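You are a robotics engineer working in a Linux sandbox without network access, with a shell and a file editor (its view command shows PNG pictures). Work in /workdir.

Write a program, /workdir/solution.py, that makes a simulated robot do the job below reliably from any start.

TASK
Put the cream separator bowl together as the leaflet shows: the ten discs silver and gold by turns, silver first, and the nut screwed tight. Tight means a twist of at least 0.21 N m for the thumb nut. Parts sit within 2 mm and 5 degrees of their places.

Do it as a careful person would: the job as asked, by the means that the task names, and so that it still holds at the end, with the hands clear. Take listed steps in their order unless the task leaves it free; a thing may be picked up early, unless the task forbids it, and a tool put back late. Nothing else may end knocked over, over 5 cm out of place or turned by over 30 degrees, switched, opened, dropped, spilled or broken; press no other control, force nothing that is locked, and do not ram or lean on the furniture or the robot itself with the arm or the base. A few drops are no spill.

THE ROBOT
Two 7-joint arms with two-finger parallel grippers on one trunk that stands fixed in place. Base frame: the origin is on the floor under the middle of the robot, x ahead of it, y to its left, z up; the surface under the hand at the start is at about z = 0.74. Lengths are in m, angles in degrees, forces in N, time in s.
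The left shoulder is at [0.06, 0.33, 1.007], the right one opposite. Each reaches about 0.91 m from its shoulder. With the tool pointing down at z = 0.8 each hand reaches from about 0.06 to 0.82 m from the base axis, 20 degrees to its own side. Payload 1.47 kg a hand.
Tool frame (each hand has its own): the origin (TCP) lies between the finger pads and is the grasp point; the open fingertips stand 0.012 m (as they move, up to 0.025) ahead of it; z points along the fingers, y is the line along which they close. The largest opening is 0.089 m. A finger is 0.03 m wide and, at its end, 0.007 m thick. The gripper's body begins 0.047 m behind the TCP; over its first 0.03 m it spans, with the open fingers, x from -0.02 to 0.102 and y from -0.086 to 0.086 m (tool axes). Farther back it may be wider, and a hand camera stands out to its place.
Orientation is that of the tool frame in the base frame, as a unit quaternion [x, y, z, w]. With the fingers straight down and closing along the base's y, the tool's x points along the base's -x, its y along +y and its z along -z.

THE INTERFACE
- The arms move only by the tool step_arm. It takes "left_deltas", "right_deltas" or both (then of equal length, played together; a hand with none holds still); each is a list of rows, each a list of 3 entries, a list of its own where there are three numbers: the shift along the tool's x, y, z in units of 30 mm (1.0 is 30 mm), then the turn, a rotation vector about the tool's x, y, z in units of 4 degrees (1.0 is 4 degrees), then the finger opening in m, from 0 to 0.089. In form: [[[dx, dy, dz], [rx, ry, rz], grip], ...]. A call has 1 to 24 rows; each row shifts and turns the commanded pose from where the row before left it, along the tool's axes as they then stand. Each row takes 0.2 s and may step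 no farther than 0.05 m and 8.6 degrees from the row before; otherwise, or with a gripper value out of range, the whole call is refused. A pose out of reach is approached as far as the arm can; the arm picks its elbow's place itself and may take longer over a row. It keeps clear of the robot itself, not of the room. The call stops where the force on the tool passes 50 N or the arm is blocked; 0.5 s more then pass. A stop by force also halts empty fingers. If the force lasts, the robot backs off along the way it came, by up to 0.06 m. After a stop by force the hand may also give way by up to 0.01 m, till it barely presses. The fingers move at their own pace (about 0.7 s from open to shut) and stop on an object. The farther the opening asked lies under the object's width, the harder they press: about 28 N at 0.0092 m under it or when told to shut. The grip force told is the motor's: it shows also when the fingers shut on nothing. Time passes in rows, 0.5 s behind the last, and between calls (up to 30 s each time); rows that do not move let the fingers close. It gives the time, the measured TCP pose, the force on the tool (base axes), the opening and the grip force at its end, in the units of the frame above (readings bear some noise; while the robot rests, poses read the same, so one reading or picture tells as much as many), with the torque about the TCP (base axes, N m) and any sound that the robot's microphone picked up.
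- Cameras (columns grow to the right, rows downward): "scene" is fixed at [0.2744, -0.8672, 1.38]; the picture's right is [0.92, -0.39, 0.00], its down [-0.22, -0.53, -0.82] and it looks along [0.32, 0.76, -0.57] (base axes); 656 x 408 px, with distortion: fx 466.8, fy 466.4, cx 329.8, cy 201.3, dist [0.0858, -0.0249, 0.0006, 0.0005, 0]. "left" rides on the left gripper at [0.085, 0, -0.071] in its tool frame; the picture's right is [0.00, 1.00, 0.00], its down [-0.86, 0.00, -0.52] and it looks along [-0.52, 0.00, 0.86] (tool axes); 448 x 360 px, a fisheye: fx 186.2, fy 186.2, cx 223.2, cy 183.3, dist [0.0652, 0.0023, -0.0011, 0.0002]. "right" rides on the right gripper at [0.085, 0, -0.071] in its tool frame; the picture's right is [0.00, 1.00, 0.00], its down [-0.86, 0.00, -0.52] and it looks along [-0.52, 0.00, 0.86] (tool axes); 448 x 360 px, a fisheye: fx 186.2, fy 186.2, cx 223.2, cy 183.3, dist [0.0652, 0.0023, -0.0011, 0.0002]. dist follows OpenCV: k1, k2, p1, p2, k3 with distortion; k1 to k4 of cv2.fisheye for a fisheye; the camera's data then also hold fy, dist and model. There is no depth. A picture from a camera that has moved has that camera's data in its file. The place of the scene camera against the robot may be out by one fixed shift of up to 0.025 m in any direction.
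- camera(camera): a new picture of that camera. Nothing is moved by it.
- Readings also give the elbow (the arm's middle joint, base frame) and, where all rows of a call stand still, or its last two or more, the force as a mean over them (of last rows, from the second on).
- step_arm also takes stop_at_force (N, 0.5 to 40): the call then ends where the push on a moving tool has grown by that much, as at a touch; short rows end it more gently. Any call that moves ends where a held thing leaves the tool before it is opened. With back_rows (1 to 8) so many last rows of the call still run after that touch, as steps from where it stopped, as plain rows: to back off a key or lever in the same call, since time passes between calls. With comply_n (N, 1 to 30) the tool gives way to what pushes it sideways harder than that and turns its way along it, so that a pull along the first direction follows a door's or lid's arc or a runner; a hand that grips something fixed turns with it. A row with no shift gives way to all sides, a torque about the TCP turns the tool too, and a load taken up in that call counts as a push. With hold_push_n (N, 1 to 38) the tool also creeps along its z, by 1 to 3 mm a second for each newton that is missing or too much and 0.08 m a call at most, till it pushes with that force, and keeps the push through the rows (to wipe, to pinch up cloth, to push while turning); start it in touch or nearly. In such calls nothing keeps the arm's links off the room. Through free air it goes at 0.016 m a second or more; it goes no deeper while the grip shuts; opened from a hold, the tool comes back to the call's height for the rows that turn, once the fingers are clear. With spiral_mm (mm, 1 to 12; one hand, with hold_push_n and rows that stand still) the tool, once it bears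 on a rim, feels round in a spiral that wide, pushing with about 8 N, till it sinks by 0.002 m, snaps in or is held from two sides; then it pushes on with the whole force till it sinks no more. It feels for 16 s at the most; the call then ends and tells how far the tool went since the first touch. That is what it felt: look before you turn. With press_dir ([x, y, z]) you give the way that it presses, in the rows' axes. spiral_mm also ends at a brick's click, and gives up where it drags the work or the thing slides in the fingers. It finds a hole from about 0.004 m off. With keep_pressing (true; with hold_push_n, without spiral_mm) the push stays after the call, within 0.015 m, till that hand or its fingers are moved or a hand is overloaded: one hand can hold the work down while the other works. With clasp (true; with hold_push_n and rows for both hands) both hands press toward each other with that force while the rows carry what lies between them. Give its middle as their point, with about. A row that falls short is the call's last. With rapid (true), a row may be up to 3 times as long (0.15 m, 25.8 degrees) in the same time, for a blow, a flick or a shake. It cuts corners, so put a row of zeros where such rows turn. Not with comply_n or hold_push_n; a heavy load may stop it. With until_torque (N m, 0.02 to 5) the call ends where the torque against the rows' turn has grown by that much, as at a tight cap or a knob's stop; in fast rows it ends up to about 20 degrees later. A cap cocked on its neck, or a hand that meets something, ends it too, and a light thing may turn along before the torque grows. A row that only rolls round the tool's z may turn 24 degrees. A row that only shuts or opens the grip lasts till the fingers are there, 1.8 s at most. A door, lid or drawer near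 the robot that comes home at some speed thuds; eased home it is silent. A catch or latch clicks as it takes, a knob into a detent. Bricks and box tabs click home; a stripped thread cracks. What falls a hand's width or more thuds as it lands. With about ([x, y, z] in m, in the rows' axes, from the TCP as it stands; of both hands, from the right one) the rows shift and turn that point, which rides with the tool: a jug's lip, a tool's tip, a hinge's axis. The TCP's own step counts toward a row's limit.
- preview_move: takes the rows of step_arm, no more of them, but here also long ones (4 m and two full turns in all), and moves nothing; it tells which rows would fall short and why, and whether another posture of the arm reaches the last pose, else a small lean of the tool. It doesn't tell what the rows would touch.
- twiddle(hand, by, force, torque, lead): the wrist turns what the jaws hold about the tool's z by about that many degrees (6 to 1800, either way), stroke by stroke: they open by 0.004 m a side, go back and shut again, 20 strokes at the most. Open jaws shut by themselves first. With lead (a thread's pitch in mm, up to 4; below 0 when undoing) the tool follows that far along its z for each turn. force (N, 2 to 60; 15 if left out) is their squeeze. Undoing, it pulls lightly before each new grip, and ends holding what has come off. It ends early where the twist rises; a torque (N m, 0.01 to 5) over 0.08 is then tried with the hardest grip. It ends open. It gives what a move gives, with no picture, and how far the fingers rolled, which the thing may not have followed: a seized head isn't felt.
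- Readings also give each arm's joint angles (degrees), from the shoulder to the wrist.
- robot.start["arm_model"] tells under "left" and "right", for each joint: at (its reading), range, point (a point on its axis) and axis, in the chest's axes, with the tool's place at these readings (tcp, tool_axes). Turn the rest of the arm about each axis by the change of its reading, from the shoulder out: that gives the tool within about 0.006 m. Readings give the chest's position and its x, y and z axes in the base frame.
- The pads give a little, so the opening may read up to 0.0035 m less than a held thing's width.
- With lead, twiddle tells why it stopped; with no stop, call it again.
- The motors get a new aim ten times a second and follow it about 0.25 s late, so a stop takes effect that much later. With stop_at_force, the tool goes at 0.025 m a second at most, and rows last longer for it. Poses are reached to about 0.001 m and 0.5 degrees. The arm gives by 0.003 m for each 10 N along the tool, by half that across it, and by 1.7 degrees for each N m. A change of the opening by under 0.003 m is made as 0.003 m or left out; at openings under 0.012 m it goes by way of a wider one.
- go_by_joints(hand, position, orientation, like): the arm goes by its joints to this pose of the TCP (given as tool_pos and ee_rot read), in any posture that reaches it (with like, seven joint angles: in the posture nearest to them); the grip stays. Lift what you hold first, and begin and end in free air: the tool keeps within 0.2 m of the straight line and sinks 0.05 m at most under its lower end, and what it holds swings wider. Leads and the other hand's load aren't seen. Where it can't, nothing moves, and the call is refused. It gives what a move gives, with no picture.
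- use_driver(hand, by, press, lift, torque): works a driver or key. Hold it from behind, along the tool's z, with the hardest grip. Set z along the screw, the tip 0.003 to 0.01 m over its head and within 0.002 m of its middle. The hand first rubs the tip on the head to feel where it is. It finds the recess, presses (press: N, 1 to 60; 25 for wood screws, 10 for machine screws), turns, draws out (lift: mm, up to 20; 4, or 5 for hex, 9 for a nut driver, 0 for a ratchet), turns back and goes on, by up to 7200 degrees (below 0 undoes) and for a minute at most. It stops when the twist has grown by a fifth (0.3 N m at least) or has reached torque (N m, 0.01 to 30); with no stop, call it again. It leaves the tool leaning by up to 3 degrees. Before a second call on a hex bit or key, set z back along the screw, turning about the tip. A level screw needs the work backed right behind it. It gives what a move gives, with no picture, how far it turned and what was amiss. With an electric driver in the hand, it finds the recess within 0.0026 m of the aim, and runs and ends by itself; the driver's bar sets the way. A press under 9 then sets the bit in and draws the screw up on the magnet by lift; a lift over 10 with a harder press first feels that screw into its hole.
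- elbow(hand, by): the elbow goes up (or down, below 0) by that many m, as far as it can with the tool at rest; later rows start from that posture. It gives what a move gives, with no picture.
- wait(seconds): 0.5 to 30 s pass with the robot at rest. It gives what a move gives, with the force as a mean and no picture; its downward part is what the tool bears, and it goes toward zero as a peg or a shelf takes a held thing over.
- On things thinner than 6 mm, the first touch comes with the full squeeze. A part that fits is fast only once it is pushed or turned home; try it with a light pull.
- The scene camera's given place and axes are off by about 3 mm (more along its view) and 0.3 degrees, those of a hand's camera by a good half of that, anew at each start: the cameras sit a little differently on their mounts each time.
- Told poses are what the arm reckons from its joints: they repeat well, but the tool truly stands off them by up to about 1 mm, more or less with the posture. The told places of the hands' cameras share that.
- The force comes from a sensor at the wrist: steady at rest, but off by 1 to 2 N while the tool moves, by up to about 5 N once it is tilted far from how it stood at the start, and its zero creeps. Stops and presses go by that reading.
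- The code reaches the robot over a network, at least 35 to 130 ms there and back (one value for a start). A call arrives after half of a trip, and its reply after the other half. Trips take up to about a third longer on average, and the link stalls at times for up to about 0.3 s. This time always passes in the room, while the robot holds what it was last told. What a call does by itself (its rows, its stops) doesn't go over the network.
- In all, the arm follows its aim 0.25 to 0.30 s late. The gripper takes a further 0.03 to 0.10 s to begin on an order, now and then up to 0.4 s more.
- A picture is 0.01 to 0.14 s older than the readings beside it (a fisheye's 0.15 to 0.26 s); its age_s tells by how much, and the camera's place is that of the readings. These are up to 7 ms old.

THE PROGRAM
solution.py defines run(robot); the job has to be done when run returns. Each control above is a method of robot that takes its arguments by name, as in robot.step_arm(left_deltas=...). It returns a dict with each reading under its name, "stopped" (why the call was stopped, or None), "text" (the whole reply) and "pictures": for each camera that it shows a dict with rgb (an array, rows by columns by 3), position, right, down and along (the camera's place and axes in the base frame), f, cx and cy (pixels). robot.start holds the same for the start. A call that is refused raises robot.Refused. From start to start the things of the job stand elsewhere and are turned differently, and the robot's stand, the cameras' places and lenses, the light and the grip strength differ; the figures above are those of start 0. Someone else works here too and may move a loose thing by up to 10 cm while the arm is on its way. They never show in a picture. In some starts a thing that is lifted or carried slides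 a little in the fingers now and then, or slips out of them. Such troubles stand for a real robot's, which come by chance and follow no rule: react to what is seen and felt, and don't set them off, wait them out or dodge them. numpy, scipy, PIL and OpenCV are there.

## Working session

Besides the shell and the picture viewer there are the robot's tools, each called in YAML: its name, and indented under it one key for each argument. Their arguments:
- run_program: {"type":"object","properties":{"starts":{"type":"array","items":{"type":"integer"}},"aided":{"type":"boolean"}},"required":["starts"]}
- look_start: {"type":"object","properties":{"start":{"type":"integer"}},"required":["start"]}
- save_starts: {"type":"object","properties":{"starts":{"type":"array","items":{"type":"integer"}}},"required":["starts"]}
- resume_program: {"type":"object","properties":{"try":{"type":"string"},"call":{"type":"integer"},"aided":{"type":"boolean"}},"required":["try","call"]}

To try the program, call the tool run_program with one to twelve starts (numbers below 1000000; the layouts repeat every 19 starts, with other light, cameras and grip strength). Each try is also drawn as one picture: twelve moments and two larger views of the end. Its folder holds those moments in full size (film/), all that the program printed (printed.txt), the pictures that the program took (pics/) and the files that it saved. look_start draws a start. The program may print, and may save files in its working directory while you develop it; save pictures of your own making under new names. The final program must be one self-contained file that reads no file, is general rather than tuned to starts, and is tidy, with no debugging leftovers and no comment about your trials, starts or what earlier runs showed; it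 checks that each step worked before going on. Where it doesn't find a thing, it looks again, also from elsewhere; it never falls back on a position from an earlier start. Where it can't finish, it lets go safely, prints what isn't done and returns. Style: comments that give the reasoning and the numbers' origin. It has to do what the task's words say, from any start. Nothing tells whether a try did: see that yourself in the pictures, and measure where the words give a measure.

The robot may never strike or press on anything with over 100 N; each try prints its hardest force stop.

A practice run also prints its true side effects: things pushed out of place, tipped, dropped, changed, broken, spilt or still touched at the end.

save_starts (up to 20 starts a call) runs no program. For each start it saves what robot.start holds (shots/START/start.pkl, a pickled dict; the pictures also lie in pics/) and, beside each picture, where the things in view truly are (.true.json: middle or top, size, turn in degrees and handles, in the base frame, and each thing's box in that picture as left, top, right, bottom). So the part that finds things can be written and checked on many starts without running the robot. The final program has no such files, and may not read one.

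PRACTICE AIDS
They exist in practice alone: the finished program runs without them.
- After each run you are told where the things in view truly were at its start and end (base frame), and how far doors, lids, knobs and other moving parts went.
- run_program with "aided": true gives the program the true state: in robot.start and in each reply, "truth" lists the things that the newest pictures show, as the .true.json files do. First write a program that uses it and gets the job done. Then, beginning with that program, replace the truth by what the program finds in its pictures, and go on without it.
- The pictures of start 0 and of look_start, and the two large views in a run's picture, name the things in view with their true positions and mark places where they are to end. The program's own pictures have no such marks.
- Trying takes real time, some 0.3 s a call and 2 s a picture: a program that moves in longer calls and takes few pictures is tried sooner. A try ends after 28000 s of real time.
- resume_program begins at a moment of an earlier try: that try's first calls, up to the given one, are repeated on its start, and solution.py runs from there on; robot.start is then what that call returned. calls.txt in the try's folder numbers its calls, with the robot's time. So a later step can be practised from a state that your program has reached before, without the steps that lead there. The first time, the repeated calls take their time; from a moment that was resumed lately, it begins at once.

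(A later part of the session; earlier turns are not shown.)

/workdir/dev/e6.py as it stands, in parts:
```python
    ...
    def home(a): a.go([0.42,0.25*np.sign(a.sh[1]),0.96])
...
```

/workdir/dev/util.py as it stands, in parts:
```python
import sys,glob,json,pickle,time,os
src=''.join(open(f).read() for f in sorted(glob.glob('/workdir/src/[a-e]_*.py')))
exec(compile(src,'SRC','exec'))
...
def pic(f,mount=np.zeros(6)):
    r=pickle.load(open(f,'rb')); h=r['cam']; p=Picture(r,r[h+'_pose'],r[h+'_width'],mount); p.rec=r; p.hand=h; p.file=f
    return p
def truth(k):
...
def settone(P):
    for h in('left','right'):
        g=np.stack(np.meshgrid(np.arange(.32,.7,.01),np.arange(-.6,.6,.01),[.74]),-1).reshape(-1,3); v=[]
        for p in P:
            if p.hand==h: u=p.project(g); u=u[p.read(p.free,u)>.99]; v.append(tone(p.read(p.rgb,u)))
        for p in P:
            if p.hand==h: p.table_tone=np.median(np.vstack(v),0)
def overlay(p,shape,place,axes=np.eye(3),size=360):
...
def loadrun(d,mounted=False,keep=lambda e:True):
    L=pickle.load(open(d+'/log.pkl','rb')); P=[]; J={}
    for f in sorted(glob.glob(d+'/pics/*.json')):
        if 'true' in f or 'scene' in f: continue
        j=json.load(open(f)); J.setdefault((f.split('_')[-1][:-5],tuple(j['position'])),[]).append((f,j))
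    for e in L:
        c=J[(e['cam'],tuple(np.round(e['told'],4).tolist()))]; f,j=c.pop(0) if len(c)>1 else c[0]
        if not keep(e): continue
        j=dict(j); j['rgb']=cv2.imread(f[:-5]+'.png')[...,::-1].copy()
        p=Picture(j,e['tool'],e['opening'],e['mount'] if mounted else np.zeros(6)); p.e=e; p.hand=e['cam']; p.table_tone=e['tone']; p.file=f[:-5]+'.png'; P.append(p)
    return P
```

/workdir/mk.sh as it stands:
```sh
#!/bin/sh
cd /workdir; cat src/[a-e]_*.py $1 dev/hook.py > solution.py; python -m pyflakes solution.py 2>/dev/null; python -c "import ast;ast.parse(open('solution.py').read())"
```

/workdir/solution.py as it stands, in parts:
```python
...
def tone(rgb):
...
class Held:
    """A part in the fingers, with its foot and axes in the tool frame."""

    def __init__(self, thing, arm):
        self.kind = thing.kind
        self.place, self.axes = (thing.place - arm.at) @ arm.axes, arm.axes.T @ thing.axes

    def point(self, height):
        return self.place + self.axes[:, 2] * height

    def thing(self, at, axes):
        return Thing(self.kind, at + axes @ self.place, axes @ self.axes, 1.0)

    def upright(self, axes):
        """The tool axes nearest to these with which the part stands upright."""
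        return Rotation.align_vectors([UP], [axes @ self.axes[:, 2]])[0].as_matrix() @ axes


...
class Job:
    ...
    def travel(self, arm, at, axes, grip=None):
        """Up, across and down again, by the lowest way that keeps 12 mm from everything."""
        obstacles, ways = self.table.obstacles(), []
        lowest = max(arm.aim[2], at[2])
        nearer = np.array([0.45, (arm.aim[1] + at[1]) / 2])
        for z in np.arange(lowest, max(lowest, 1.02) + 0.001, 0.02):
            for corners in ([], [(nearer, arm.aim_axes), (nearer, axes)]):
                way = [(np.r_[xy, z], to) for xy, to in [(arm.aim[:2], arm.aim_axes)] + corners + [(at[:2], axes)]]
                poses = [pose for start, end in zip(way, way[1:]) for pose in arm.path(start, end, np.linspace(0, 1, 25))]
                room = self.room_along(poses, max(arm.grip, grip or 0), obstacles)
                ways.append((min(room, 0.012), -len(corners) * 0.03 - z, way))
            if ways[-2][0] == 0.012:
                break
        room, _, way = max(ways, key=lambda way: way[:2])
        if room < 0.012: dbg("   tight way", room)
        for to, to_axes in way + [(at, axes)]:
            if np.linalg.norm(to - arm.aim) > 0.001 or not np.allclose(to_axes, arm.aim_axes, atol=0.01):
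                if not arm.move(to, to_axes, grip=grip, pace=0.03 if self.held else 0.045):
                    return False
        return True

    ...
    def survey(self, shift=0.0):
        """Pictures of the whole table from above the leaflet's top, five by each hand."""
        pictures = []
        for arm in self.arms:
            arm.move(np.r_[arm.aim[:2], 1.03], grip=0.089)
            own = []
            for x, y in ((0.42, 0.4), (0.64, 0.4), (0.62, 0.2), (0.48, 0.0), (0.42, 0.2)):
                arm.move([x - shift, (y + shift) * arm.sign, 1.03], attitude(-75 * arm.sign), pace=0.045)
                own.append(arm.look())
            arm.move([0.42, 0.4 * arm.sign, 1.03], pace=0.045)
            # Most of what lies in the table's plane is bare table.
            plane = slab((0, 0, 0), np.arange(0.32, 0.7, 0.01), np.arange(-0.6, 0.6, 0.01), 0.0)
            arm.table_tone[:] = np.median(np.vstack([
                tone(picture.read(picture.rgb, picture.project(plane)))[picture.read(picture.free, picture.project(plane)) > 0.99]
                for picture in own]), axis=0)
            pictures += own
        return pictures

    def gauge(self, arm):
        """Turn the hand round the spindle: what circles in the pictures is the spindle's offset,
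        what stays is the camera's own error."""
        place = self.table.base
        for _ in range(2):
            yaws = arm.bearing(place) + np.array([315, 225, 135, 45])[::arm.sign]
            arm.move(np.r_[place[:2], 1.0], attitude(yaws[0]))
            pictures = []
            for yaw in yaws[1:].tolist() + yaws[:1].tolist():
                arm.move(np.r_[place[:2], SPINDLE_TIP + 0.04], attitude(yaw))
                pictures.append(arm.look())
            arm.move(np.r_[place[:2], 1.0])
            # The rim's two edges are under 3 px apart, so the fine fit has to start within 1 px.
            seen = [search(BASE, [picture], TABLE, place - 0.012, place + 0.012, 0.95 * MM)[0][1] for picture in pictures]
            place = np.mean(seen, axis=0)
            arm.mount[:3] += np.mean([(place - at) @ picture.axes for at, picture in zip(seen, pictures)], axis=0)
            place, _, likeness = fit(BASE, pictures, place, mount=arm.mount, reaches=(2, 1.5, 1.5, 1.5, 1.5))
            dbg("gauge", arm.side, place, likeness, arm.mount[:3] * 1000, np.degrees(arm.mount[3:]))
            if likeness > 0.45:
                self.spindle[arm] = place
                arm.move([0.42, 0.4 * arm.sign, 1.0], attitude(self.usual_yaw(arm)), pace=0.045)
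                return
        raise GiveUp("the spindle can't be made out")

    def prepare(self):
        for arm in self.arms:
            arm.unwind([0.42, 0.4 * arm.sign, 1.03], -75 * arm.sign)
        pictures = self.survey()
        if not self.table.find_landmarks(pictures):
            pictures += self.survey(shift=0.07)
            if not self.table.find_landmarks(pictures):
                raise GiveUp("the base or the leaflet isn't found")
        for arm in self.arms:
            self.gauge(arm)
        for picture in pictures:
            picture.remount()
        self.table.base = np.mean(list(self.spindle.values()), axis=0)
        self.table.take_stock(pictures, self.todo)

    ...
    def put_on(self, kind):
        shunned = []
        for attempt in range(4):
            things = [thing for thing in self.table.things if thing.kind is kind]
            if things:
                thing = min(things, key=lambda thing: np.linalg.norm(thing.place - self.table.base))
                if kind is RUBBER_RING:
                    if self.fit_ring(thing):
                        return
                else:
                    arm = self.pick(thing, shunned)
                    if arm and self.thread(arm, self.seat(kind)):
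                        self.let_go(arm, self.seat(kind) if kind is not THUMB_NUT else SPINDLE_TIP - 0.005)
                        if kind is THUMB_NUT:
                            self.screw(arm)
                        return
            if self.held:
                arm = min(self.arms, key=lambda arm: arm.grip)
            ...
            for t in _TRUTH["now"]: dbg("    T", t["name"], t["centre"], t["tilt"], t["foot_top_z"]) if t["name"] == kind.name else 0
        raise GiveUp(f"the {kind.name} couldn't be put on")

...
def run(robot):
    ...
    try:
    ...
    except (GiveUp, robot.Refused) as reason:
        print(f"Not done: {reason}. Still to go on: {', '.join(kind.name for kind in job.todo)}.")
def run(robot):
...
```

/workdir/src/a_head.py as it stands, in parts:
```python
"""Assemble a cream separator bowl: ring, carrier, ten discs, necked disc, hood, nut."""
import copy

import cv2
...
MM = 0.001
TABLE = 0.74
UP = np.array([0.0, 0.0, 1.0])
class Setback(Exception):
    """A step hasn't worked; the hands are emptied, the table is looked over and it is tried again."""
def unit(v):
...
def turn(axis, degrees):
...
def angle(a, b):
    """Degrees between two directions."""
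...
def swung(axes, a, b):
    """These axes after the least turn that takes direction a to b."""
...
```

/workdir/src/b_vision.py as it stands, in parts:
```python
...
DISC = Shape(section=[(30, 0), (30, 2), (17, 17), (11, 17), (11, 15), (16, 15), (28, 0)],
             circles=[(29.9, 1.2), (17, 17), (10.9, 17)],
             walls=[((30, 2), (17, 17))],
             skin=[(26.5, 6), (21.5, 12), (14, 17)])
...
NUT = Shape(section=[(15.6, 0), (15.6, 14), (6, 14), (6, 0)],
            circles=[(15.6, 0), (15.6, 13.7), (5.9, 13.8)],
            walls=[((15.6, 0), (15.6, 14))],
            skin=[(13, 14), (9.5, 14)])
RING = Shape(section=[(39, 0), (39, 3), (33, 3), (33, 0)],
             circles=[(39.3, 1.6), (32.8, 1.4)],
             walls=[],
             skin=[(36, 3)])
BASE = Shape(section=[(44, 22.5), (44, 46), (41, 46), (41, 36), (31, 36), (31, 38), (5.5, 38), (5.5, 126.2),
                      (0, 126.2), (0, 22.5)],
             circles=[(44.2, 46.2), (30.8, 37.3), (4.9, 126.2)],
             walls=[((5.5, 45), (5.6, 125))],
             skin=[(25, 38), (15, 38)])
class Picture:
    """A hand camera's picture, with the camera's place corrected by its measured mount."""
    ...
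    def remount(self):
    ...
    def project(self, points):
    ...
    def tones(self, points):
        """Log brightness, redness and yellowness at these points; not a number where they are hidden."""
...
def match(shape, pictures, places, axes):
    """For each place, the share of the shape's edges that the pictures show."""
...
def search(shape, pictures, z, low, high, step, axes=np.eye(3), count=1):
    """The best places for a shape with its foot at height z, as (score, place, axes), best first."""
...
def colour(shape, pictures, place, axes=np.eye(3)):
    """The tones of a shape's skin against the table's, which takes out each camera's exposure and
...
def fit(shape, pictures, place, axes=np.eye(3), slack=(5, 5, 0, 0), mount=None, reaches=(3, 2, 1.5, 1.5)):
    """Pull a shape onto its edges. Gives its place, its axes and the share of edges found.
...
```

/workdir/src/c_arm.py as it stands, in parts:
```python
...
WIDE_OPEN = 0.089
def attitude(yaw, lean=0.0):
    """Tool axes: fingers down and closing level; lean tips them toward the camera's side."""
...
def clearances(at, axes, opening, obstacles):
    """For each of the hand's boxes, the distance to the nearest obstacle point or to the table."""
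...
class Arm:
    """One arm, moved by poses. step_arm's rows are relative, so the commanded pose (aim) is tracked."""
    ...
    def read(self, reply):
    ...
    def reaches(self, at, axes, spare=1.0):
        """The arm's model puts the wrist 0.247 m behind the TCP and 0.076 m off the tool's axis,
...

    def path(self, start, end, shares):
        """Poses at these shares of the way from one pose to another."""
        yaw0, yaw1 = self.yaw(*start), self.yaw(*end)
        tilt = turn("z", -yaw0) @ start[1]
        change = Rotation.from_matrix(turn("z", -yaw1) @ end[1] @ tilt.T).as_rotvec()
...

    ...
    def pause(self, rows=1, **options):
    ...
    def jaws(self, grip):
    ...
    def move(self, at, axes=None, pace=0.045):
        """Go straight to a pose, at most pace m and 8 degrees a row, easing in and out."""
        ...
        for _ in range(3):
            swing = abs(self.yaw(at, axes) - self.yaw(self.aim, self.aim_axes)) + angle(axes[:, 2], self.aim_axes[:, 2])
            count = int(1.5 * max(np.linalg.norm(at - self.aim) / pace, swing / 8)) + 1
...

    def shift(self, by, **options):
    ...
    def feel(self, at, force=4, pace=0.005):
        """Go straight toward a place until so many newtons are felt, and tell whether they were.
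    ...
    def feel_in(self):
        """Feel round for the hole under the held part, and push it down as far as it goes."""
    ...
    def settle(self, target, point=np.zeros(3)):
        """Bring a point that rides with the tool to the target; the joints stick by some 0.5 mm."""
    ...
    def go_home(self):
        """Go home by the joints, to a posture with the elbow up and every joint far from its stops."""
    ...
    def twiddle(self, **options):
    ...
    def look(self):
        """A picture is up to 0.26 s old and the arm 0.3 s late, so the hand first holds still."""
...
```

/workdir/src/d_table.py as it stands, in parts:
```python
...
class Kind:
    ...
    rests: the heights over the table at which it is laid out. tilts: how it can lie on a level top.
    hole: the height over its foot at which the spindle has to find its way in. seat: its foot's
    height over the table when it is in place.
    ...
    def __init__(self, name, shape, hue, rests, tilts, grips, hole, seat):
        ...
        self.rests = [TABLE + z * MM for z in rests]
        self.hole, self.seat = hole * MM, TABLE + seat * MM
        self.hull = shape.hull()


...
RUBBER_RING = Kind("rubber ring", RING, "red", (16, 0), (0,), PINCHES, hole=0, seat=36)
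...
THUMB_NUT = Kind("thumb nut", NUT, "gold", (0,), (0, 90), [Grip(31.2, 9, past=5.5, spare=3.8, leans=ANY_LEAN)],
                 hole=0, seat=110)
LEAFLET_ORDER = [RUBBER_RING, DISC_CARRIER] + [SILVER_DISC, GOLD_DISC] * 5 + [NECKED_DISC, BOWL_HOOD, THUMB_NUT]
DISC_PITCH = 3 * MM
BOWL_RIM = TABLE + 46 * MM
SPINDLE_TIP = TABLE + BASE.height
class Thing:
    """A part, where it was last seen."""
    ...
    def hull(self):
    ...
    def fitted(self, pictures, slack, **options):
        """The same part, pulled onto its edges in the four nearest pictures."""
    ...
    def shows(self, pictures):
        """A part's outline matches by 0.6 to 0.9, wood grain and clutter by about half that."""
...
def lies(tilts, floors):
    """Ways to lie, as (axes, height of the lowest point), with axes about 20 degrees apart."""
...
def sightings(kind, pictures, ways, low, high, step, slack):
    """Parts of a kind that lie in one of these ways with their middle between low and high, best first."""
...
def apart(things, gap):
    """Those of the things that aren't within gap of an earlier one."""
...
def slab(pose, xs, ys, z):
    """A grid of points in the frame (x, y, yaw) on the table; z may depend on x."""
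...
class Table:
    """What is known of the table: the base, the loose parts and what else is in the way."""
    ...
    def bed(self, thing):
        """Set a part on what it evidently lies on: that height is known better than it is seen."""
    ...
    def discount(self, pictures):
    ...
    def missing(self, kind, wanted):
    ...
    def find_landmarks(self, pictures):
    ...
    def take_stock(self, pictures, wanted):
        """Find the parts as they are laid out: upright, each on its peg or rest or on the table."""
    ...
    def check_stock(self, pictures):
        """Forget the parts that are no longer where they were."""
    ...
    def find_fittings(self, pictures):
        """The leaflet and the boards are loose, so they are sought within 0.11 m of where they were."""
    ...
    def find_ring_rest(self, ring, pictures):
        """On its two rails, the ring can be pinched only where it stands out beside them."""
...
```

```bash
cd /workdir && cat > src/e_job.py <<'E'
class Load:
    """A part in the fingers, with its foot and axes in the tool frame."""

    def __init__(self, thing, grip, arm):
        self.kind, self.grip, self.width = thing.kind, grip, grip.width
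        self.place, self.axes = (thing.place - arm.at) @ arm.axes, arm.axes.T @ thing.axes
        self.place[1] += grip.pad[1] - self.point(grip.height)[1]            # the jaws centre it

    def point(self, height):
        return self.place + self.axes[:, 2] * height

    def thing(self, at, axes):
        return Thing(self.kind, at + axes @ self.place, axes @ self.axes)

    def pointed(self, axes, way):
        """The tool axes nearest to these with which the part's top points this way."""
        return swung(axes, axes @ self.axes[:, 2], way)

    def clearance(self, at, axes, obstacles):
        """The distance from a cylinder round the part to the nearest obstacle point."""
        thing, shape = self.thing(at, axes), self.kind.shape
        x, y, z = ((obstacles - thing.middle()) @ thing.axes).T
        return np.hypot((np.hypot(x, y) - shape.radius).clip(0), (np.abs(z) - shape.height / 2).clip(0)).min()


Plan = collections.namedtuple("Plan", "cost arm axes places opening grip", defaults=[None])


def choose(plans, obstacles, what):
    """The cheapest plan whose places are in reach. It costs more as any of the hand's boxes comes
    within 25 mm of something, and far more within 3 mm."""
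    best = None
    for plan in sorted(plans, key=lambda plan: plan.cost):
        if (best is None or plan.cost < best.cost) and all(plan.arm.reaches(at, plan.axes) for at in plan.places):
            room = np.min([clearances(at, plan.axes, plan.opening, obstacles) for at in plan.places], axis=0)
            cost = plan.cost + np.sum((1 - room / 0.025).clip(0) ** 2) + 100 * np.sum((1 - room / 0.003).clip(0))
            if best is None or cost < best.cost:
                best = plan._replace(cost=cost)
    if best is None:
        raise Setback(f"{what} is out of reach")
    dbg("  plan", what, best.arm.side, "yaw", round(best.arm.yaw(best.places[0], best.axes)), "slant", round(angle(best.axes[:, 2], -UP)), "under" if best.grip and best.grip.under else "", "cost", round(best.cost, 2))  #D
    return best


class Job:
    HOVER = 0.075            # before a grasp: the fingertips are clear, and the part is in mid-picture
    SQUEEZE = 0.010          # so far under a part's width the jaws press with their full 28 N
    TRIES = 8                # for each part

    def __init__(self, robot):
        self.robot = robot
        self.arms = [Arm(robot, "left"), Arm(robot, "right")]
        self.table = Table()
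        self.todo = list(LEAFLET_ORDER)
        self.misses = []                                          # grasps that failed: (place, tool axes)

    # Getting about

    def other(self, arm):
        return self.arms[arm is self.arms[0]]

    def travel(self, arm, at, axes, opening=None):
        """Up, across and down again, by the lowest way that keeps 12 mm from everything. Where
        turning on the straight way would overstretch the arm, it turns nearer to the robot."""
        obstacles, ways = self.table.obstacles(), []
        arm.grip = arm.grip if opening is None else opening
        nearer = np.array([0.45, (arm.aim[1] + at[1]) / 2])
        detour = [(nearer, attitude(arm.yaw(arm.aim, arm.aim_axes))), (nearer, attitude(arm.yaw(at, axes)))]
        lowest = max(arm.aim[2], at[2])
        for z in np.arange(lowest, max(lowest, arm.home[2]) + MM, 0.02):
            for corners in ([], detour):
                way = [(np.r_[xy, z], to) for xy, to in [(arm.aim[:2], arm.aim_axes)] + corners + [(at[:2], axes)]]
                poses = [pose for start, end in zip(way, way[1:]) for pose in arm.path(start, end, np.linspace(0, 1, 25))]
                room = min(min(clearances(*pose, arm.grip + self.SQUEEZE, obstacles).min(),
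                               arm.load.clearance(*pose, obstacles) if arm.load else 1) for pose in poses)
                fair = all(arm.reaches(*pose, spare=0.2) for pose in poses)
                ways.append((fair, min(room, 0.012), -0.03 * len(corners) - z, way))
                if ways[-1][:2] == (True, 0.012):
                    break
            if ways[-1][:2] == (True, 0.012) and not corners:
                break
        fair, room, _, way = max(ways, key=lambda way: way[:3])
        if room < 0.012 or not fair or len(way) > 2: dbg("   tight way", fair, room, len(way))  #D
        for to, to_axes in way + [(at, axes)]:
            if np.linalg.norm(to - arm.aim) > MM or not np.allclose(to_axes, arm.aim_axes, atol=0.002):
                arm.move(to, to_axes, pace=0.03 if arm.load else 0.045)

    def park(self, arm):
        self.travel(arm, arm.home, attitude(arm.usual_yaw))
        # The arm picks its own elbow, and over many moves the upper arm can wind toward its stops.
        if abs(arm.joints[2]) > 55:
            dbg("   unwind", arm.joints)  #D
            arm.go_home()

    # Looking

    def survey(self, shift=0.0):
        """Pictures of the whole table from above the leaflet's top, five by each hand."""
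        pictures = []
        for arm in self.arms:
            arm.grip, own = WIDE_OPEN, []
            for x, y in ((0.42, 0.4), (0.64, 0.4), (0.62, 0.2), (0.48, 0.0), (0.42, 0.2)):
                arm.move([x - shift, (y + shift) * arm.sign, arm.home[2]])
                own.append(arm.look())
            arm.move(arm.home)
            # Most of what lies in the table's plane is bare table.
            plane = slab((0, 0, 0), np.arange(0.32, 0.7, 0.01), np.arange(-0.6, 0.6, 0.01), 0.0)
            arm.table_tone[:] = np.nanmedian(np.vstack([picture.tones(plane) for picture in own]), axis=0)
            pictures += own
        return pictures

    def gauge(self, arm):
        """Turn the hand round the spindle: what circles in the pictures is the spindle's offset,
        what stays is the camera's own error."""
        place = self.table.base
        for _ in range(3):
            yaws = arm.bearing(place) + np.array([315, 225, 135, 45])[::arm.sign]
            arm.move(np.r_[place[:2], 1.0], attitude(yaws[0]))
            pictures = []
            for yaw in yaws[::-1] if False else yaws:
                arm.move(np.r_[place[:2], SPINDLE_TIP + 0.04], attitude(yaw))
                pictures.append(arm.look())
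            arm.move(np.r_[place[:2], 1.0])
            # The rim's two edges are under 3 px apart, so the fine fit has to start within 1 px.
            seen = [search(BASE, [picture], TABLE, place - 0.012, place + 0.012, MM)[0][1] for picture in pictures]
            place = np.mean(seen, axis=0)
            arm.mount[:3] += np.mean([(place - at) @ picture.axes for at, picture in zip(seen, pictures)], axis=0)
            place, _, likeness = fit(BASE, pictures, place, mount=arm.mount, reaches=(2, 1.5, 1.5, 1.5, 1.5))
            dbg("gauge", arm.side, place, likeness, arm.mount[:3] * 1000, np.degrees(arm.mount[3:]))  #D
            if likeness > 0.45:
                arm.spindle = place[:2]
                arm.move(arm.home, attitude(arm.usual_yaw))
                return
        raise Setback("the spindle can't be made out")

    def prepare(self):
        for arm in self.arms:
            arm.go_home()
        pictures = self.survey()
        if not self.table.find_landmarks(pictures):
            pictures += self.survey(shift=0.07)
            if not self.table.find_landmarks(pictures):
                raise Setback("the base or the leaflet isn't found")
        for arm in self.arms:
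            self.gauge(arm)
        for picture in pictures:
            picture.remount()
        self.table.base[:2] = np.mean([arm.spindle for arm in self.arms], axis=0)
        self.table.take_stock(pictures, self.todo)
        self.table.find_fittings(pictures)
        self.seek(pictures)

    def view(self, place):
        """Four close pictures of a place, from round about. Gives the arm that took them too."""
        plans = []
        for arm, yaw, lean, away in itertools.product(self.arms, range(0, 360, 30), (0, 15, 30), (0.12, 0.16, 0.2)):
            axes = attitude(yaw, lean)
            # The camera stands 0.085 m beside the TCP, so these put it all round the place.
            places = [place + axes @ [x, y, -away] for x, y in ((0.02, 0), (-0.045, 0.065), (-0.11, 0), (-0.045, -0.065))]
            plans.append(Plan(np.linalg.norm(place - arm.at) + 0.02 * lean + 10 * away + abs(yaw - arm.yaw(arm.at, arm.axes)) / 900,
                              arm, axes, places, WIDE_OPEN))
        plan = choose(plans, self.table.obstacles(), "a close view")
        self.park(self.other(plan.arm))
        pictures = []
        for at in plan.places:
            self.travel(plan.arm, at, plan.axes, WIDE_OPEN)
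            pictures.append(plan.arm.look())
        return plan.arm, pictures

    def examine(self, guess):
        """How a part really lies, if there is one of its kind at about this place."""
        kind, middle = guess.kind, guess.middle()
        _, pictures = self.view(middle)
        self.table.discount(pictures)
        floors = guess.lowest() + np.array([-10, -5, 0, 5, 10]) * MM
        seen = sightings(kind, pictures, lies(kind.any_tilt, floors[floors > TABLE - 3 * MM]),
                         middle[:2] - 0.021, middle[:2] + 0.021, 0.003, (4, 4, 4, 8))
        for thing in seen[:1]: dbg("  examine", kind.name, thing.middle(), "tilt", round(angle(thing.axes[:, 2], UP)), "low", thing.lowest(), thing.likeness, truly(kind.name, thing))  #D
        if seen and seen[0].likeness > 0.5:
            self.table.bed(seen[0])
            seen[0].stray = True
            return seen[0]
        return None

    def seek(self, pictures):
        """Look for the parts that are missing: first lying as they would on a level top, then anyhow."""
        table = self.table
        for kind in dict.fromkeys(self.todo):
            for ways in (lies(kind.tilts, {TABLE, TABLE + 0.012, *kind.rests}), lies(kind.any_tilt, TABLE + np.arange(0, 0.05, 0.008))):
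                if table.missing(kind, self.todo):
                    table.discount(pictures)
                    guesses = apart(sightings(kind, pictures, ways, table.LOW, table.HIGH, 0.005, (5, 5, 4, 8)), 0.03)
                    for guess in guesses: dbg("  guess", kind.name, guess.middle(), round(angle(guess.axes[:, 2], UP)), guess.likeness)  #D
                    for guess in guesses[:table.missing(kind, self.todo) + 2]:
                        thing = table.missing(kind, self.todo) and self.examine(guess)
                        if thing:
                            table.things.append(thing)

    def spot(self, thing, arm):
        """Measure a part afresh, just before it is taken."""
        pictures = [arm.look()]
        seen = copy.copy(thing)
        _, seen.place, _ = search(thing.kind.shape, pictures, thing.place[2], thing.place - 0.012, thing.place + 0.012,
                                  0.0015, thing.axes)[0]
        seen = seen.fitted(pictures, (3, 3, 0, 0))
        dbg("  spot", thing.kind.name, seen.place, "moved", np.round((seen.place - thing.place) * 1000, 1), seen.likeness, colour(thing.kind.shape, pictures, seen.place, seen.axes).round(2), truly(thing.kind.name, seen))  #D
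        if not seen.shows(pictures) or np.linalg.norm(seen.place - thing.place) > 0.008:
            raise Setback(f"the {thing.kind.name} isn't where it was")
        return seen

    def measure_load(self, arm):
        """See how the part lies in the fingers now, and tell whether it has slid. It can slide
        along the pads and swivel between them."""
        pictures, load = [arm.look()], arm.load
        was, height = load.thing(arm.at, arm.axes), load.grip.height
        slides = MM * np.array([(x, 0, z) for x in np.arange(-9, 10, 1.5) for z in np.arange(-6, 10, 1.5)]) @ arm.axes.T
        seeds = []
        for swivel in range(-45, 46, 5):
            axes = Rotation.from_rotvec(arm.axes[:, 1] * swivel, degrees=True).as_matrix() @ was.axes
            places = was.point(height) - axes[:, 2] * height + slides
            scores = match(load.kind.shape, pictures, places, axes)
            seeds.append(Thing(load.kind, places[scores.argmax()], axes, scores.max()))
        seen, slid = (thing.fitted(pictures, (3, 3, 2, 3)) for thing in (was, max(seeds, key=lambda seed: seed.likeness)))
        if slid.likeness > seen.likeness + 0.05:
            seen = slid
        far = np.linalg.norm(seen.point(height) - was.point(height)) > 0.0025 or angle(seen.axes[:, 2], was.axes[:, 2]) > 4
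        dbg("  held", np.round((seen.point(height) - was.point(height)) @ arm.axes * 1000, 1), "tilt", np.round(np.degrees(seen.axes[:, 2] - was.axes[:, 2]) @ arm.axes, 1), seen.likeness, arm.opening, "SLID" if far else "", truly(was.kind.name, was, arm.axes))  #D
        if seen.likeness < 0.4:
            raise Setback(f"the {load.kind.name} can't be made out in the fingers")
        if not far:                                               # within the errors of either measure: meet halfway
            seen.place = (seen.place + was.place) / 2
            seen.axes = swung(was.axes, was.axes[:, 2], unit(seen.axes[:, 2] + was.axes[:, 2]))
        arm.load = Load(seen, load.grip, arm)
        return far

    # Picking up

    def plan_grasp(self, thing):
        """The arm and the grip that leave most room, leaning only as far as need be."""
        plans, floor = [], self.table.floor(thing.middle())
        for grip in thing.kind.grips:
            for lean, yaw in itertools.product(grip.leans, thing.yaws):
                axes = grip.axes(thing, yaw, lean)
                at, room = grip.place(thing, axes, floor)
                slant = angle(axes[:, 2], -UP)
                # The fingers may press 1.5 mm into the floor, which the arm yields to at 5 N.
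                if slant < 46 and room > -1.5 * MM:
                    cost = grip.under + 0.03 * abs(lean - min(grip.leans, key=abs)) + 0.01 * slant + sum(
                        np.linalg.norm(place - thing.place) < 0.01 and abs(tried[:, 1] @ axes[:, 1]) > 0.9
                        for place, tried in self.misses)
                    places = [at, at - 0.035 * axes[:, 2], at - self.HOVER * axes[:, 2], at + 0.04 * UP, np.r_[at[:2], 0.96]]
                    for arm in self.arms:
                        far_side = (at[1] - self.table.base[1]) * arm.sign < 0
                        plans.append(Plan(cost + 0.5 * far_side + 0.002 * abs(arm.yaw(at, axes) - arm.usual_yaw % 360),
                                          arm, axes, places, grip.wide, grip))
        return choose(plans, self.table.obstacles(but=thing), f"the {thing.kind.name}")

    def pick(self, thing):
        """Take a part, and give the arm that holds it."""
        kind, floor = thing.kind, self.table.floor(thing.middle())
        if kind is RUBBER_RING and abs(thing.place[2] - kind.rests[0]) < 2 * MM:
            self.table.find_ring_rest(thing, self.view(thing.middle())[1])
        _, arm, axes, places, _, grip = self.plan_grasp(thing)
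        self.park(self.other(arm))
        self.travel(arm, places[2], axes, max(grip.wide, 0.06))  # narrower, the fingers hide the part
        self.table.things.remove(thing)                           # whatever happens now, it won't stay there
        thing = self.spot(thing, arm)
        at, _ = grip.place(thing, axes, floor)
        arm.grip = grip.wide
        arm.move(at - 0.03 * axes[:, 2])
        arm.settle(at - 0.03 * axes[:, 2])
        self.misses.append((thing.place, axes))
        if arm.feel(at) and np.linalg.norm(arm.at - at) > 2 * MM:
            raise Setback(f"the fingers met something beside the {kind.name}")
        # Look once more with the part between the fingers: it may have been moved meanwhile.
        thing = self.spot(thing, arm)
        arm.settle(grip.place(thing, axes, floor)[0])
        self.clasp(arm, kind, grip)
        arm.load = Load(thing, grip, arm)
        arm.shift(0.03 * UP, pace=0.01)
        self.misses.pop()
        return arm

    def clasp(self, arm, kind, grip):
        arm.jaws(grip.width - self.SQUEEZE)
        dbg("  grip", arm.opening, arm.force)  #D
        # The pads give, so that the opening may read up to 3.5 mm under the width.
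        if abs(arm.opening - grip.width) > 0.004:
            raise Setback(f"the jaws didn't shut on the {kind.name}")

    def hand_over(self, giver):
        """A part that lay upside down or on its side is held by its open side. Both hands come
        level and face each other, fingers crosswise, and the other takes it by its top."""
        taker, kind = self.other(giver), giver.load.kind
        grip, meeting, across = kind.grips[0], np.array([0.46, 0.0, 1.0]), np.array([0.0, taker.sign, 0.0])
        self.travel(giver, meeting - 0.15 * across, attitude(90 * giver.sign))
        for _ in range(3):
            axes = giver.load.pointed(attitude(90 * giver.sign, 90), across)
            giver.move(meeting - axes @ giver.load.place, axes, pace=0.03)
            if not self.measure_load(giver):
                break
        thing = giver.load.thing(giver.at, giver.axes)
        axes = swung(attitude(90 * taker.sign, 90) @ turn("z", -90 * taker.sign), across, thing.axes[:, 2])
        taker.grip = max(grip.wide, 0.06)
        taker.move(meeting + 0.25 * across, attitude(180))
        taker.move(grip.place(thing, axes, TABLE)[0] - 0.05 * axes[:, 2], axes)
        giver.pause()
        seen = thing.fitted([taker.look()], (2, 2, 2, 3), reaches=(5, 3, 2, 1.5, 1.5))
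        dbg("  offered", np.round((seen.place - thing.place) * 1000, 1), seen.likeness, truly(kind.name, seen))  #D
        thing = seen if seen.likeness > 0.42 else thing
        taker.jaws(grip.wide)
        at = grip.place(thing, axes, TABLE)[0]
        if taker.feel(at):
            raise Setback(f"the {kind.name} couldn't be handed over")
        taker.settle(at)
        self.clasp(taker, kind, grip)
        wide, giver.load, taker.load = giver.load.grip.wide, None, Load(thing, grip, taker)
        giver.jaws(wide)
        giver.shift(-0.04 * across, pace=0.01)
        giver.move(meeting - 0.25 * across, attitude(90 * giver.sign))
        self.park(giver)
        return taker

    # Putting in place

    def seat(self, kind):
        discs = sum(thing.kind.shape is DISC for thing in self.table.built)
        return kind.seat + (DISC_PITCH * discs if kind.shape is DISC else 0)

    @staticmethod
    def foot(arm):
        return arm.load.thing(arm.at, arm.axes).place[2]

    def lower(self, arm, foot, **options):
        """Lower the load till its foot is at this height, and tell whether it bore on something first."""
        return arm.feel(arm.aim + (foot - self.foot(arm)) * UP, **options)

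    def centre(self, arm, height):
        """Bring the load's axis, at this height over its foot, onto the spindle's."""
        point = arm.load.point(height)
        arm.settle(np.r_[arm.spindle, (arm.at + arm.axes @ point)[2]], point)

    def hover(self, arm):
        """Bring the load upright over the spindle, turned so that the hand will have most room."""
        kind = arm.load.kind
        feet = np.array([max(self.seat(kind), BOWL_RIM + 0.003), SPINDLE_TIP - 0.02, SPINDLE_TIP + 0.02])
        for _ in range(4):
            level, plans = arm.load.pointed(arm.aim_axes, UP), []
            for change in range(-180, 180, 10):
                axes = turn("z", change) @ level
                places = [np.r_[arm.spindle, foot] - axes @ arm.load.place for foot in feet]
                plans.append(Plan(0.003 * abs(arm.yaw(places[0], axes) - arm.yaw(arm.aim, arm.aim_axes)),
                                  arm, axes, places, arm.load.grip.wide))
            # The stack is the same from all sides, so only what stands round it counts.
            obstacles = self.table.obstacles()
            plan = choose(plans, obstacles[np.linalg.norm(obstacles[:, :2] - arm.spindle, axis=1) > 0.047], "the spindle")
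            self.travel(arm, plan.places[-1], plan.axes)
            if not self.measure_load(arm):
                return

    def lay_ring(self, arm):
        """The fingers don't fit into the groove; the ring is let go as they meet the bowl's rim."""
        if self.lower(arm, BOWL_RIM + 0.014):
            return False
        self.measure_load(arm)
        self.centre(arm, 0)
        self.lower(arm, RUBBER_RING.seat + 0.003, pace=0.002)
        arm.shift(MM * UP)
        return self.foot(arm) < BOWL_RIM + 0.009

    def drop_disc(self, arm):
        """The palm would meet the spindle's tip, or the pads the disc below, before a disc is home;
        by then its hole is on the carrier's tube, which guides it the last few mm."""
        stack = np.vstack([self.table.base + BASE.hull()] + [thing.hull() for thing in self.table.built])
        release = self.seat(arm.load.kind)
        while clearances(arm.at + (release - self.foot(arm)) * UP, arm.axes, arm.opening, stack).min() < 2 * MM:
            release += MM
        self.lower(arm, SPINDLE_TIP - 0.012)
        self.centre(arm, arm.load.kind.hole)
        self.lower(arm, release)
        return self.foot(arm) < release + 0.003

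    def slide_on(self, arm):
        """A hole with about 1 mm of play goes over the tip; then the part is lowered till it bears."""
        kind = arm.load.kind
        entry = SPINDLE_TIP - kind.hole
        seat = entry - 0.005 if kind is THUMB_NUT else kind.seat  # the nut's thread begins 5 mm down
        if self.lower(arm, entry + 0.003):
            return False
        self.centre(arm, kind.hole)
        if self.lower(arm, entry - 0.004, pace=0.0015):
            dbg("  SPIRAL", round((self.foot(arm) - entry) * 1000, 1))  #D
            arm.feel_in()
        # In the long bore a side load of a few newtons is no sign of the seat.
        if self.foot(arm) < entry - 0.002 and (self.foot(arm) < seat + 0.004 or not self.lower(arm, seat + 0.004, force=10)):
            self.lower(arm, seat - 0.004, force=4 if kind is THUMB_NUT else 8, pace=0.001)
        return self.foot(arm) < seat + 0.003

    def thread(self, arm):
        """Carry the load to the spindle, lower it and let it go."""
        kind = arm.load.kind
        lower = self.lay_ring if kind is RUBBER_RING else self.drop_disc if kind.shape is DISC else self.slide_on
        for _ in range(3):
            self.hover(arm)
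            down = lower(arm)
            dbg("  down", down, "foot-seat", round((self.foot(arm) - self.seat(kind)) * 1000, 1), arm.force, arm.opening, truly(kind.name, arm.load.thing(arm.at, arm.axes), arm.axes))  #D
            if down:
                wide, arm.load = arm.load.grip.wide, None
                arm.jaws(wide)
                return
        raise Setback(f"the {kind.name} won't go down the spindle")

    def on_spindle(self, kind, arm, pictures):
        """The part, if the pictures show it in its place; the nut may be anywhere on its thread."""
        seat, thread = self.seat(kind), 0.012 * (kind is THUMB_NUT)
        thing = max((Thing(kind, np.r_[arm.spindle, z]).fitted(pictures, (1, 1, 3, 2))
                     for z in np.arange(seat, seat + thread + MM, 0.004)), key=lambda thing: thing.likeness)
        off = thing.place - np.r_[arm.spindle, seat]
        # One disc too many or too few makes 3 mm. The taller parts have been felt to bear.
        slack = 1.5 * MM if kind.shape in (DISC, RING) else 3 * MM
        fine = (thing.shows(pictures) and np.hypot(off[0], off[1]) < 2.5 * MM and -slack < off[2] < slack + thread
                and angle(thing.axes[:, 2], UP) < 4.5)
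        dbg("  seated", kind.name, fine, np.round(off * 1000, 1), np.round(np.degrees(thing.axes[:2, 2]), 1), thing.likeness, colour(kind.shape, pictures, thing.place).round(2), truly(kind.name, Thing(kind, np.r_[arm.spindle, seat])))  #D
        return thing if fine else None

    def in_place(self, kind):
        """The same from all round."""
        return self.on_spindle(kind, *self.view(np.r_[self.table.base[:2], self.seat(kind) + kind.shape.height / 2]))

    def screw(self):
        """Run the nut down with upright fingers, looking between the wrist's runs where it is."""
        arm = min(self.arms, key=lambda arm: np.linalg.norm(arm.at[:2] - arm.spindle))
        grip, axes = THUMB_NUT.grips[0], attitude(arm.bearing(arm.spindle) + 180)
        self.park(self.other(arm))
        self.travel(arm, np.r_[arm.spindle, SPINDLE_TIP + 0.05], axes, grip.wide)
        bearing = False
        for _ in range(10):
            nut = self.on_spindle(THUMB_NUT, arm, [arm.look()])
            if nut is None:
                raise Setback("the thumb nut isn't seen on the spindle")
            if bearing and nut.place[2] < THUMB_NUT.seat + 2.5 * MM:
                return
            if bearing:                                           # tight too high up: it has gone on askew
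                arm.twiddle(by=-360, force=40, lead=-2)
                arm.jaws(grip.wide)
            at, _ = grip.place(Thing(THUMB_NUT, np.r_[arm.spindle, nut.place[2]]), arm.axes, TABLE)
            arm.feel(at)
            arm.settle(at)
            # The thread's pitch is 2 mm. Half as much again as the 0.21 N m asked covers the reading's error.
            arm.twiddle(by=1440, force=20, torque=0.32, lead=2)
            bearing = "torque asked" in (arm.stopped or "")
        raise Setback("the thumb nut won't come tight")

    # Setbacks

    def set_down(self, arm):
        """Put what the fingers still hold on a bare spot of the table."""
        obstacles, axes = self.table.obstacles(), arm.load.pointed(arm.aim_axes, UP)
        if angle(axes[:, 2], -UP) > 45:
            axes = attitude(arm.usual_yaw)
        plans = []
        for spot in slab((0, 0, 0), np.arange(0.33, 0.7, 0.03), arm.sign * np.arange(-0.1, 0.5, 0.03), 0.03):
            room = np.linalg.norm(obstacles[:, :2] - spot[:2], axis=1).min()
            plans.append(Plan(100 * max(0, 0.08 - room) + np.linalg.norm(spot - arm.at), arm, axes, [spot, spot + 0.15 * UP], WIDE_OPEN))
        spot, above = choose(plans, obstacles, "a bare spot").places
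        self.travel(arm, above, axes)
        arm.feel(spot - 0.03 * UP)

    def empty_hands(self):
        """Let go safely and draw back; a hand that was only about to take something goes first."""
        for arm in sorted(self.arms, key=lambda arm: arm.load is not None):
            if arm.load and arm.opening > arm.grip + 0.003:
                arm.load.width = float(arm.opening)
                self.set_down(arm)
            arm.load = None
            if np.linalg.norm(arm.at - arm.home) > 0.01:
                arm.jaws(arm.opening + 0.02 if arm.grip < arm.opening + 0.002 else arm.grip)
                arm.shift(-0.04 * arm.aim_axes[:, 2], pace=0.01)
                self.park(arm)

    def recover(self, kind, shift):
        """After a setback: tell whether the part is in its place after all; if not, find it."""
        self.empty_hands()
        if self.table.missing(kind, self.todo) and self.in_place(kind):
            return True
        self.empty_hands()
        pictures = self.survey(shift)
        self.table.check_stock(pictures)
        self.table.find_fittings(pictures)
        self.seek(pictures)
        return False

    # The whole job

    def fetch(self, kind):
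        """A part that has strayed may lie on others, so it goes first; else the nearest."""
        things = [thing for thing in self.table.things if thing.kind is kind]
        if not things:
            raise Setback(f"no {kind.name} is to be seen")
        arm = self.pick(min(things, key=lambda thing: np.linalg.norm(thing.place - self.table.base) - thing.stray))
        if arm.load.grip.under:
            arm = self.hand_over(arm)
        self.thread(arm)
        seen = kind is not RUBBER_RING and self.on_spindle(kind, arm, [arm.look()])
        arm.move(np.r_[arm.aim[:2], max(arm.aim[2], SPINDLE_TIP + 0.05)], pace=0.02)
        if not seen and not self.in_place(kind):
            raise Setback(f"the {kind.name} doesn't sit in its place")

    def put_on(self, kind):
        for attempt in range(self.TRIES):
            try:
                if not (attempt and self.recover(kind, shift=0.03 * (attempt % 3))):
                    self.fetch(kind)
                if kind is THUMB_NUT:
                    self.screw()
                self.table.built.append(Thing(kind, np.r_[self.table.base[:2], self.seat(kind)]))
                return
            except (Setback, self.robot.Refused) as setback:
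                print(f"Setback: {setback}.")
                dbg("!! Setback", setback)  #D
        raise Setback(f"the {kind.name} couldn't be put on")

    def work(self):
        self.prepare()
        while self.todo:
            stage(self, self.todo[0].name)  #D
            self.put_on(self.todo[0])
            self.todo.pop(0)


def run(robot):
    job = Job(robot)
    try:
        job.work()
        print("The bowl is together and the nut is tight.")
    except (Setback, robot.Refused) as reason:
        print(f"Not done: {reason}. Still to go on: {', '.join(kind.name for kind in job.todo)}.")
    with contextlib.suppress(Setback, robot.Refused):
        job.empty_hands()
E
python - <<'E'
import re
p='/workdir/src/'
s=open(p+'e_job.py').read().replace("for yaw in yaws[::-1] if False else yaws:","for yaw in yaws:")
open(p+'e_job.py','w').write(s)
a=open(p+'a_head.py').read().replace("import copy\n","import collections\nimport contextlib\nimport copy\nimport itertools\n")
open(p+'a_head.py','w').write(a)
d=open(p+'d_table.py').read()
d=d.replace("""        self.hole, self.seat = hole * MM, TABLE + seat * MM
""","""        self.hole, self.seat = hole * MM, TABLE + seat * MM
        self.any_tilt = np.linspace(0, 90, 6) if shape in (RING, NUT) else np.linspace(0, 180, 10)   # these two have no top
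""").replace("DISC_PITCH = 3 * MM","DISC_PITCH = 2.9 * MM")
open(p+'d_table.py','w').write(d)
c=open(p+'c_arm.py').read()
c=c.replace('''    def path(self, start, end, shares):
        """Poses at these shares of the way from one pose to another."""
        yaw0, yaw1 = self.yaw(*start), self.yaw(*end)
''','''    def yaws(self, start, end):
        """The yaws of two poses; a small turn is made the short way even at the stops."""
        yaw0, yaw1 = self.yaw(*start), self.yaw(*end)
        return yaw0, yaw1 - 360 * np.sign(yaw1 - yaw0) * (abs(yaw1 - yaw0) > 345)

    def path(self, start, end, shares):
        """Poses at these shares of the way from one pose to another."""
        yaw0, yaw1 = self.yaws(start, end)
''').replace("swing = abs(self.yaw(at, axes) - self.yaw(self.aim, self.aim_axes)) + angle(axes[:, 2], self.aim_axes[:, 2])","swing = np.ptp(self.yaws((self.aim, self.aim_axes), (at, axes))) + angle(axes[:, 2], self.aim_axes[:, 2])")
open(p+'c_arm.py','w').write(c)
E
cat > dev/hook.py <<'E'


# ---------------------------------------------------------------- development only
import pickle as _pk, sys as _sys, traceback as _tb, time as _time
_LOG = []
_F = open("log.txt", "w")
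_T = [0.0]
_N = [0]
_TRUTH = {}
_STAGE = [""]
def dbg(*a):
    print(f"[{_N[0]:4d} {_T[0]:6.1f}]", *[np.round(x, 4) if isinstance(x, (np.ndarray, float)) else x for x in a], file=_F, flush=True)
def stage(job, name):
    _STAGE[0] = name
    dbg("PART", name)
_STD = ("t:", "chest", "stopped") + tuple(f"{h}_{k}" for h in ("left", "right") for k in ("tool_pos", "ee_rot", "ft_force", "ft_torque", "width", "gripper_force", "joint angles", "elbow", "mean force")) + ("left joints allow", "right joints allow")
_look = Arm.look
class _Spy:
    def __init__(s, r): s.r = r
    def __getattr__(s, k):
        f = getattr(s.r, k)
        if k in ("start", "Refused"): return f
        def g(**kw):
            _N[0] += 1
            reply = f(**kw)
            if reply.get("truth") is not None: _TRUTH["now"] = reply["truth"]
            if k in ("camera", "preview_move"): return reply
            _T[0] = reply["t"]
            side = kw.get("hand") or ("left" if "left_deltas" in kw else "right")
            ex = [l for l in reply["text"].split("\n") if not l.startswith(_STD) and l != reply["stopped"]]
            if ex or reply["stopped"]:
                dbg("   <", side, (reply["stopped"] or "").replace("the commanded pose now lies on the row's line, as far along as the tool got", "").replace("the force on the tool changed by as much as was asked", "TOUCH"), [e[:300] for e in ex], reply[side + "_tool_pos"], reply[side + "_ft_force"], reply[side + "_width"])
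            return reply
        return g
def _l(self):
    p = _look(self)
    _LOG.append(dict(tag=_sys._getframe(1).f_code.co_name, cam=self.side, tool=p.tool, opening=float(self.opening), mount=self.mount.copy(),
                     told=p.told_eye, truth=_TRUTH.get("now"), t=_T[0], n=_N[0], tone=self.table_tone.copy(), stage=_STAGE[0]))
    return p
Arm.look = _l
def truly(name, thing, axes=np.eye(3)):
    T = [t for t in _TRUTH.get("now") or [] if t["name"] == name]
    if not T: return None
    t = min(T, key=lambda t: np.linalg.norm(np.array(t["centre"]) - thing.middle()))
    return f"TRUE d={np.round((np.array(t['centre']) - thing.middle()) @ axes * 1000, 1)} tilt={t['tilt']}"
_run = run
def run(robot):
    t0 = _time.process_time()
    try:
        _run(_Spy(robot))
    except Exception:
        dbg(_tb.format_exc()); print("CRASH", _tb.format_exc()[-300:])
    dbg("cpu", _time.process_time() - t0)
    _pk.dump(_LOG, open("log.pkl", "wb"))
E
python - <<'E'
u=open('/workdir/dev/util.py').read()
u=u.replace("p=Picture(r,r[h+'_pose'],r[h+'_width'],mount)","p=Picture(r,r[h+'_pose'],r[h+'_width'],mount,np.zeros(3))")
u=u.replace("e['mount'] if mounted else np.zeros(6)); p.e=e; p.hand=e['cam']; p.table_tone=e['tone'];","e['mount'] if mounted else np.zeros(6),e['tone']); p.e=e; p.hand=e['cam'];")
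u=u.replace("if p.hand==h: u=p.project(g); u=u[p.read(p.free,u)>.99]; v.append(tone(p.read(p.rgb,u)))","if p.hand==h: v.append(p.tones(g))").replace("np.median(np.vstack(v),0)","np.nanmedian(np.vstack(v),0)")
open('/workdir/dev/util.py','w').write(u)
E
cat > dev/t3.py <<'E'
exec(open('dev/util.py').read())
dbg=lambda *a:None
for d in sys.argv[1:]:
    s=int(d.split('start')[1]); T=truth(s)
    L=pickle.load(open(d+'/log.pkl','rb'))
    P=loadrun(d,keep=lambda e:e['n']<40)[:10]
    for p in P: p.set_mount([e for e in L if e['cam']==p.hand][-1]['mount'])
    settone(P); t0=time.process_time(); W=Table(); ok=W.find_landmarks(P); W.take_stock(P,LEAFLET_ORDER); W.find_fittings(P); out={}
    for th in W.things:
        t=min([t for t in T if t['name']==th.kind.name] or [dict(centre=[0,0],foot_top_z=[0])],key=lambda t:np.hypot(*(t['centre'][:2]-th.place[:2]))); e=np.linalg.norm(np.r_[t['centre'][:2],t['foot_top_z'][0]]-th.place)
        out.setdefault(th.kind.name[:4],[]).append(f'{th.likeness:.2f}/{e*1000:.0f}')
    print(s,len(W.things),' '.join(k+' '+','.join(v if len(v)==1 else [v[-1]]) for k,v in sorted(out.items())),round(time.process_time()-t0),len(W.fittings))
E
./mk.sh && python dev/t3.py runs/020_start4[2347] runs/018_start39 runs/015_start3[0-4]
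```

```text
42 15 bowl 0.62/1 disc 0.59/1 gold 0.72/0 neck 0.69/1 rubb 0.82/0 silv 0.65/1 thum 0.79/1 40 4310
43 15 bowl 0.62/1 disc 0.71/1 gold 0.73/0 neck 0.74/1 rubb 0.78/1 silv 0.77/1 thum 0.81/0 36 4284
44 15 bowl 0.64/1 disc 0.73/2 gold 0.72/1 neck 0.64/2 rubb 0.77/0 silv 0.50/1 thum 0.85/0 38 4258
47 15 bowl 0.63/0 disc 0.69/1 gold 0.75/0 neck 0.72/2 rubb 0.82/1 silv 0.68/2 thum 0.83/1 37 4024
39 15 bowl 0.62/0 disc 0.67/1 gold 0.80/0 neck 0.68/1 rubb 0.83/1 silv 0.71/2 thum 0.79/1 36 4271
30 15 bowl 0.54/3 disc 0.61/1 gold 0.55/3 neck 0.71/3 rubb 0.74/2 silv 0.69/2 thum 0.80/4 33 3660
31 15 bowl 0.63/1 disc 0.62/3 gold 0.81/1 neck 0.63/1 rubb 0.79/0 silv 0.61/3 thum 0.86/1 36 3959
32 15 bowl 0.65/2 disc 0.68/4 gold 0.76/2 neck 0.59/2 rubb 0.80/3 silv 0.51/4 thum 0.85/2 37 3959
33 15 bowl 0.69/2 disc 0.60/4 gold 0.73/2 neck 0.68/3 rubb 0.81/2 silv 0.71/4 thum 0.88/2 36 3894
34 15 bowl 0.59/3 disc 0.65/3 gold 0.75/3 neck 0.69/2 rubb 0.80/3 silv 0.71/2 thum 0.83/3 35 3751
```

```bash
cd /workdir && python -m cProfile -s cumtime dev/t3.py runs/020_start43 | head -32 | cut -c1-130
```

```text
43 15 bowl 0.62/1 disc 0.71/1 gold 0.73/0 neck 0.74/1 rubb 0.78/1 silv 0.77/1 thum 0.81/0 41 4284
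         2336553 function calls (2320300 primitive calls) in 40.838 seconds

   Ordered by: cumulative time

   ncalls  tottime  percall  cumtime  percall filename:lineno(function)
    396/1    0.006    0.000   40.840   40.840 {built-in method builtins.exec}
        1    0.004    0.004   40.840   40.840 t3.py:1(<module>)
       12    0.001    0.000   31.128    2.594 SRC:255(search)
       12    0.013    0.001   31.109    2.592 SRC:246(match)
      120    4.366    0.036   31.095    0.259 SRC:216(scores)
        1    0.000    0.000   30.729   30.729 SRC:801(take_stock)
        7    0.004    0.001   30.675    4.382 SRC:725(sightings)
     1490    1.616    0.001   24.189    0.016 SRC:208(agreement)
    11854   19.158    0.002   20.916    0.002 SRC:172(project)
        1    0.001    0.001    6.426    6.426 SRC:793(find_landmarks)
        4    0.001    0.000    5.291    1.323 SRC:386(find)
        8    0.043    0.005    5.287    0.661 SRC:375(contrast)
      672    0.306    0.000    5.203    0.008 SRC:380(<genexpr>)
      448    0.668    0.001    4.668    0.010 SRC:362(plane)
     8155    0.775    0.000    3.935    0.000 SRC:21(unit)
    30496    3.462    0.000    3.462    0.000 {method 'reduce' of 'numpy.ufunc' objects}
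    11608    0.452    0.000    3.344    0.000 _linalg.py:2623(norm)
     2236    0.364    0.000    2.959    0.001 SRC:68(edges)
       46    0.001    0.000    2.845    0.062 SRC:707(fitted)
       46    0.087    0.002    2.838    0.062 SRC:293(fit)
     6643    0.077    0.000    2.785    0.000 SRC:195(read)
        1    0.001    0.001    2.749    2.749 SRC:822(find_fittings)
     2924    1.853    0.001    2.206    0.001 SRC:61(in_sight)
     6643    1.955    0.000    1.955    0.000 {remap}
       57    0.004    0.000    1.627    0.029 __init__.py:1(<module>)
    12416    1.425    0.000    1.440    0.000 shape_base.py:380(stack)
```

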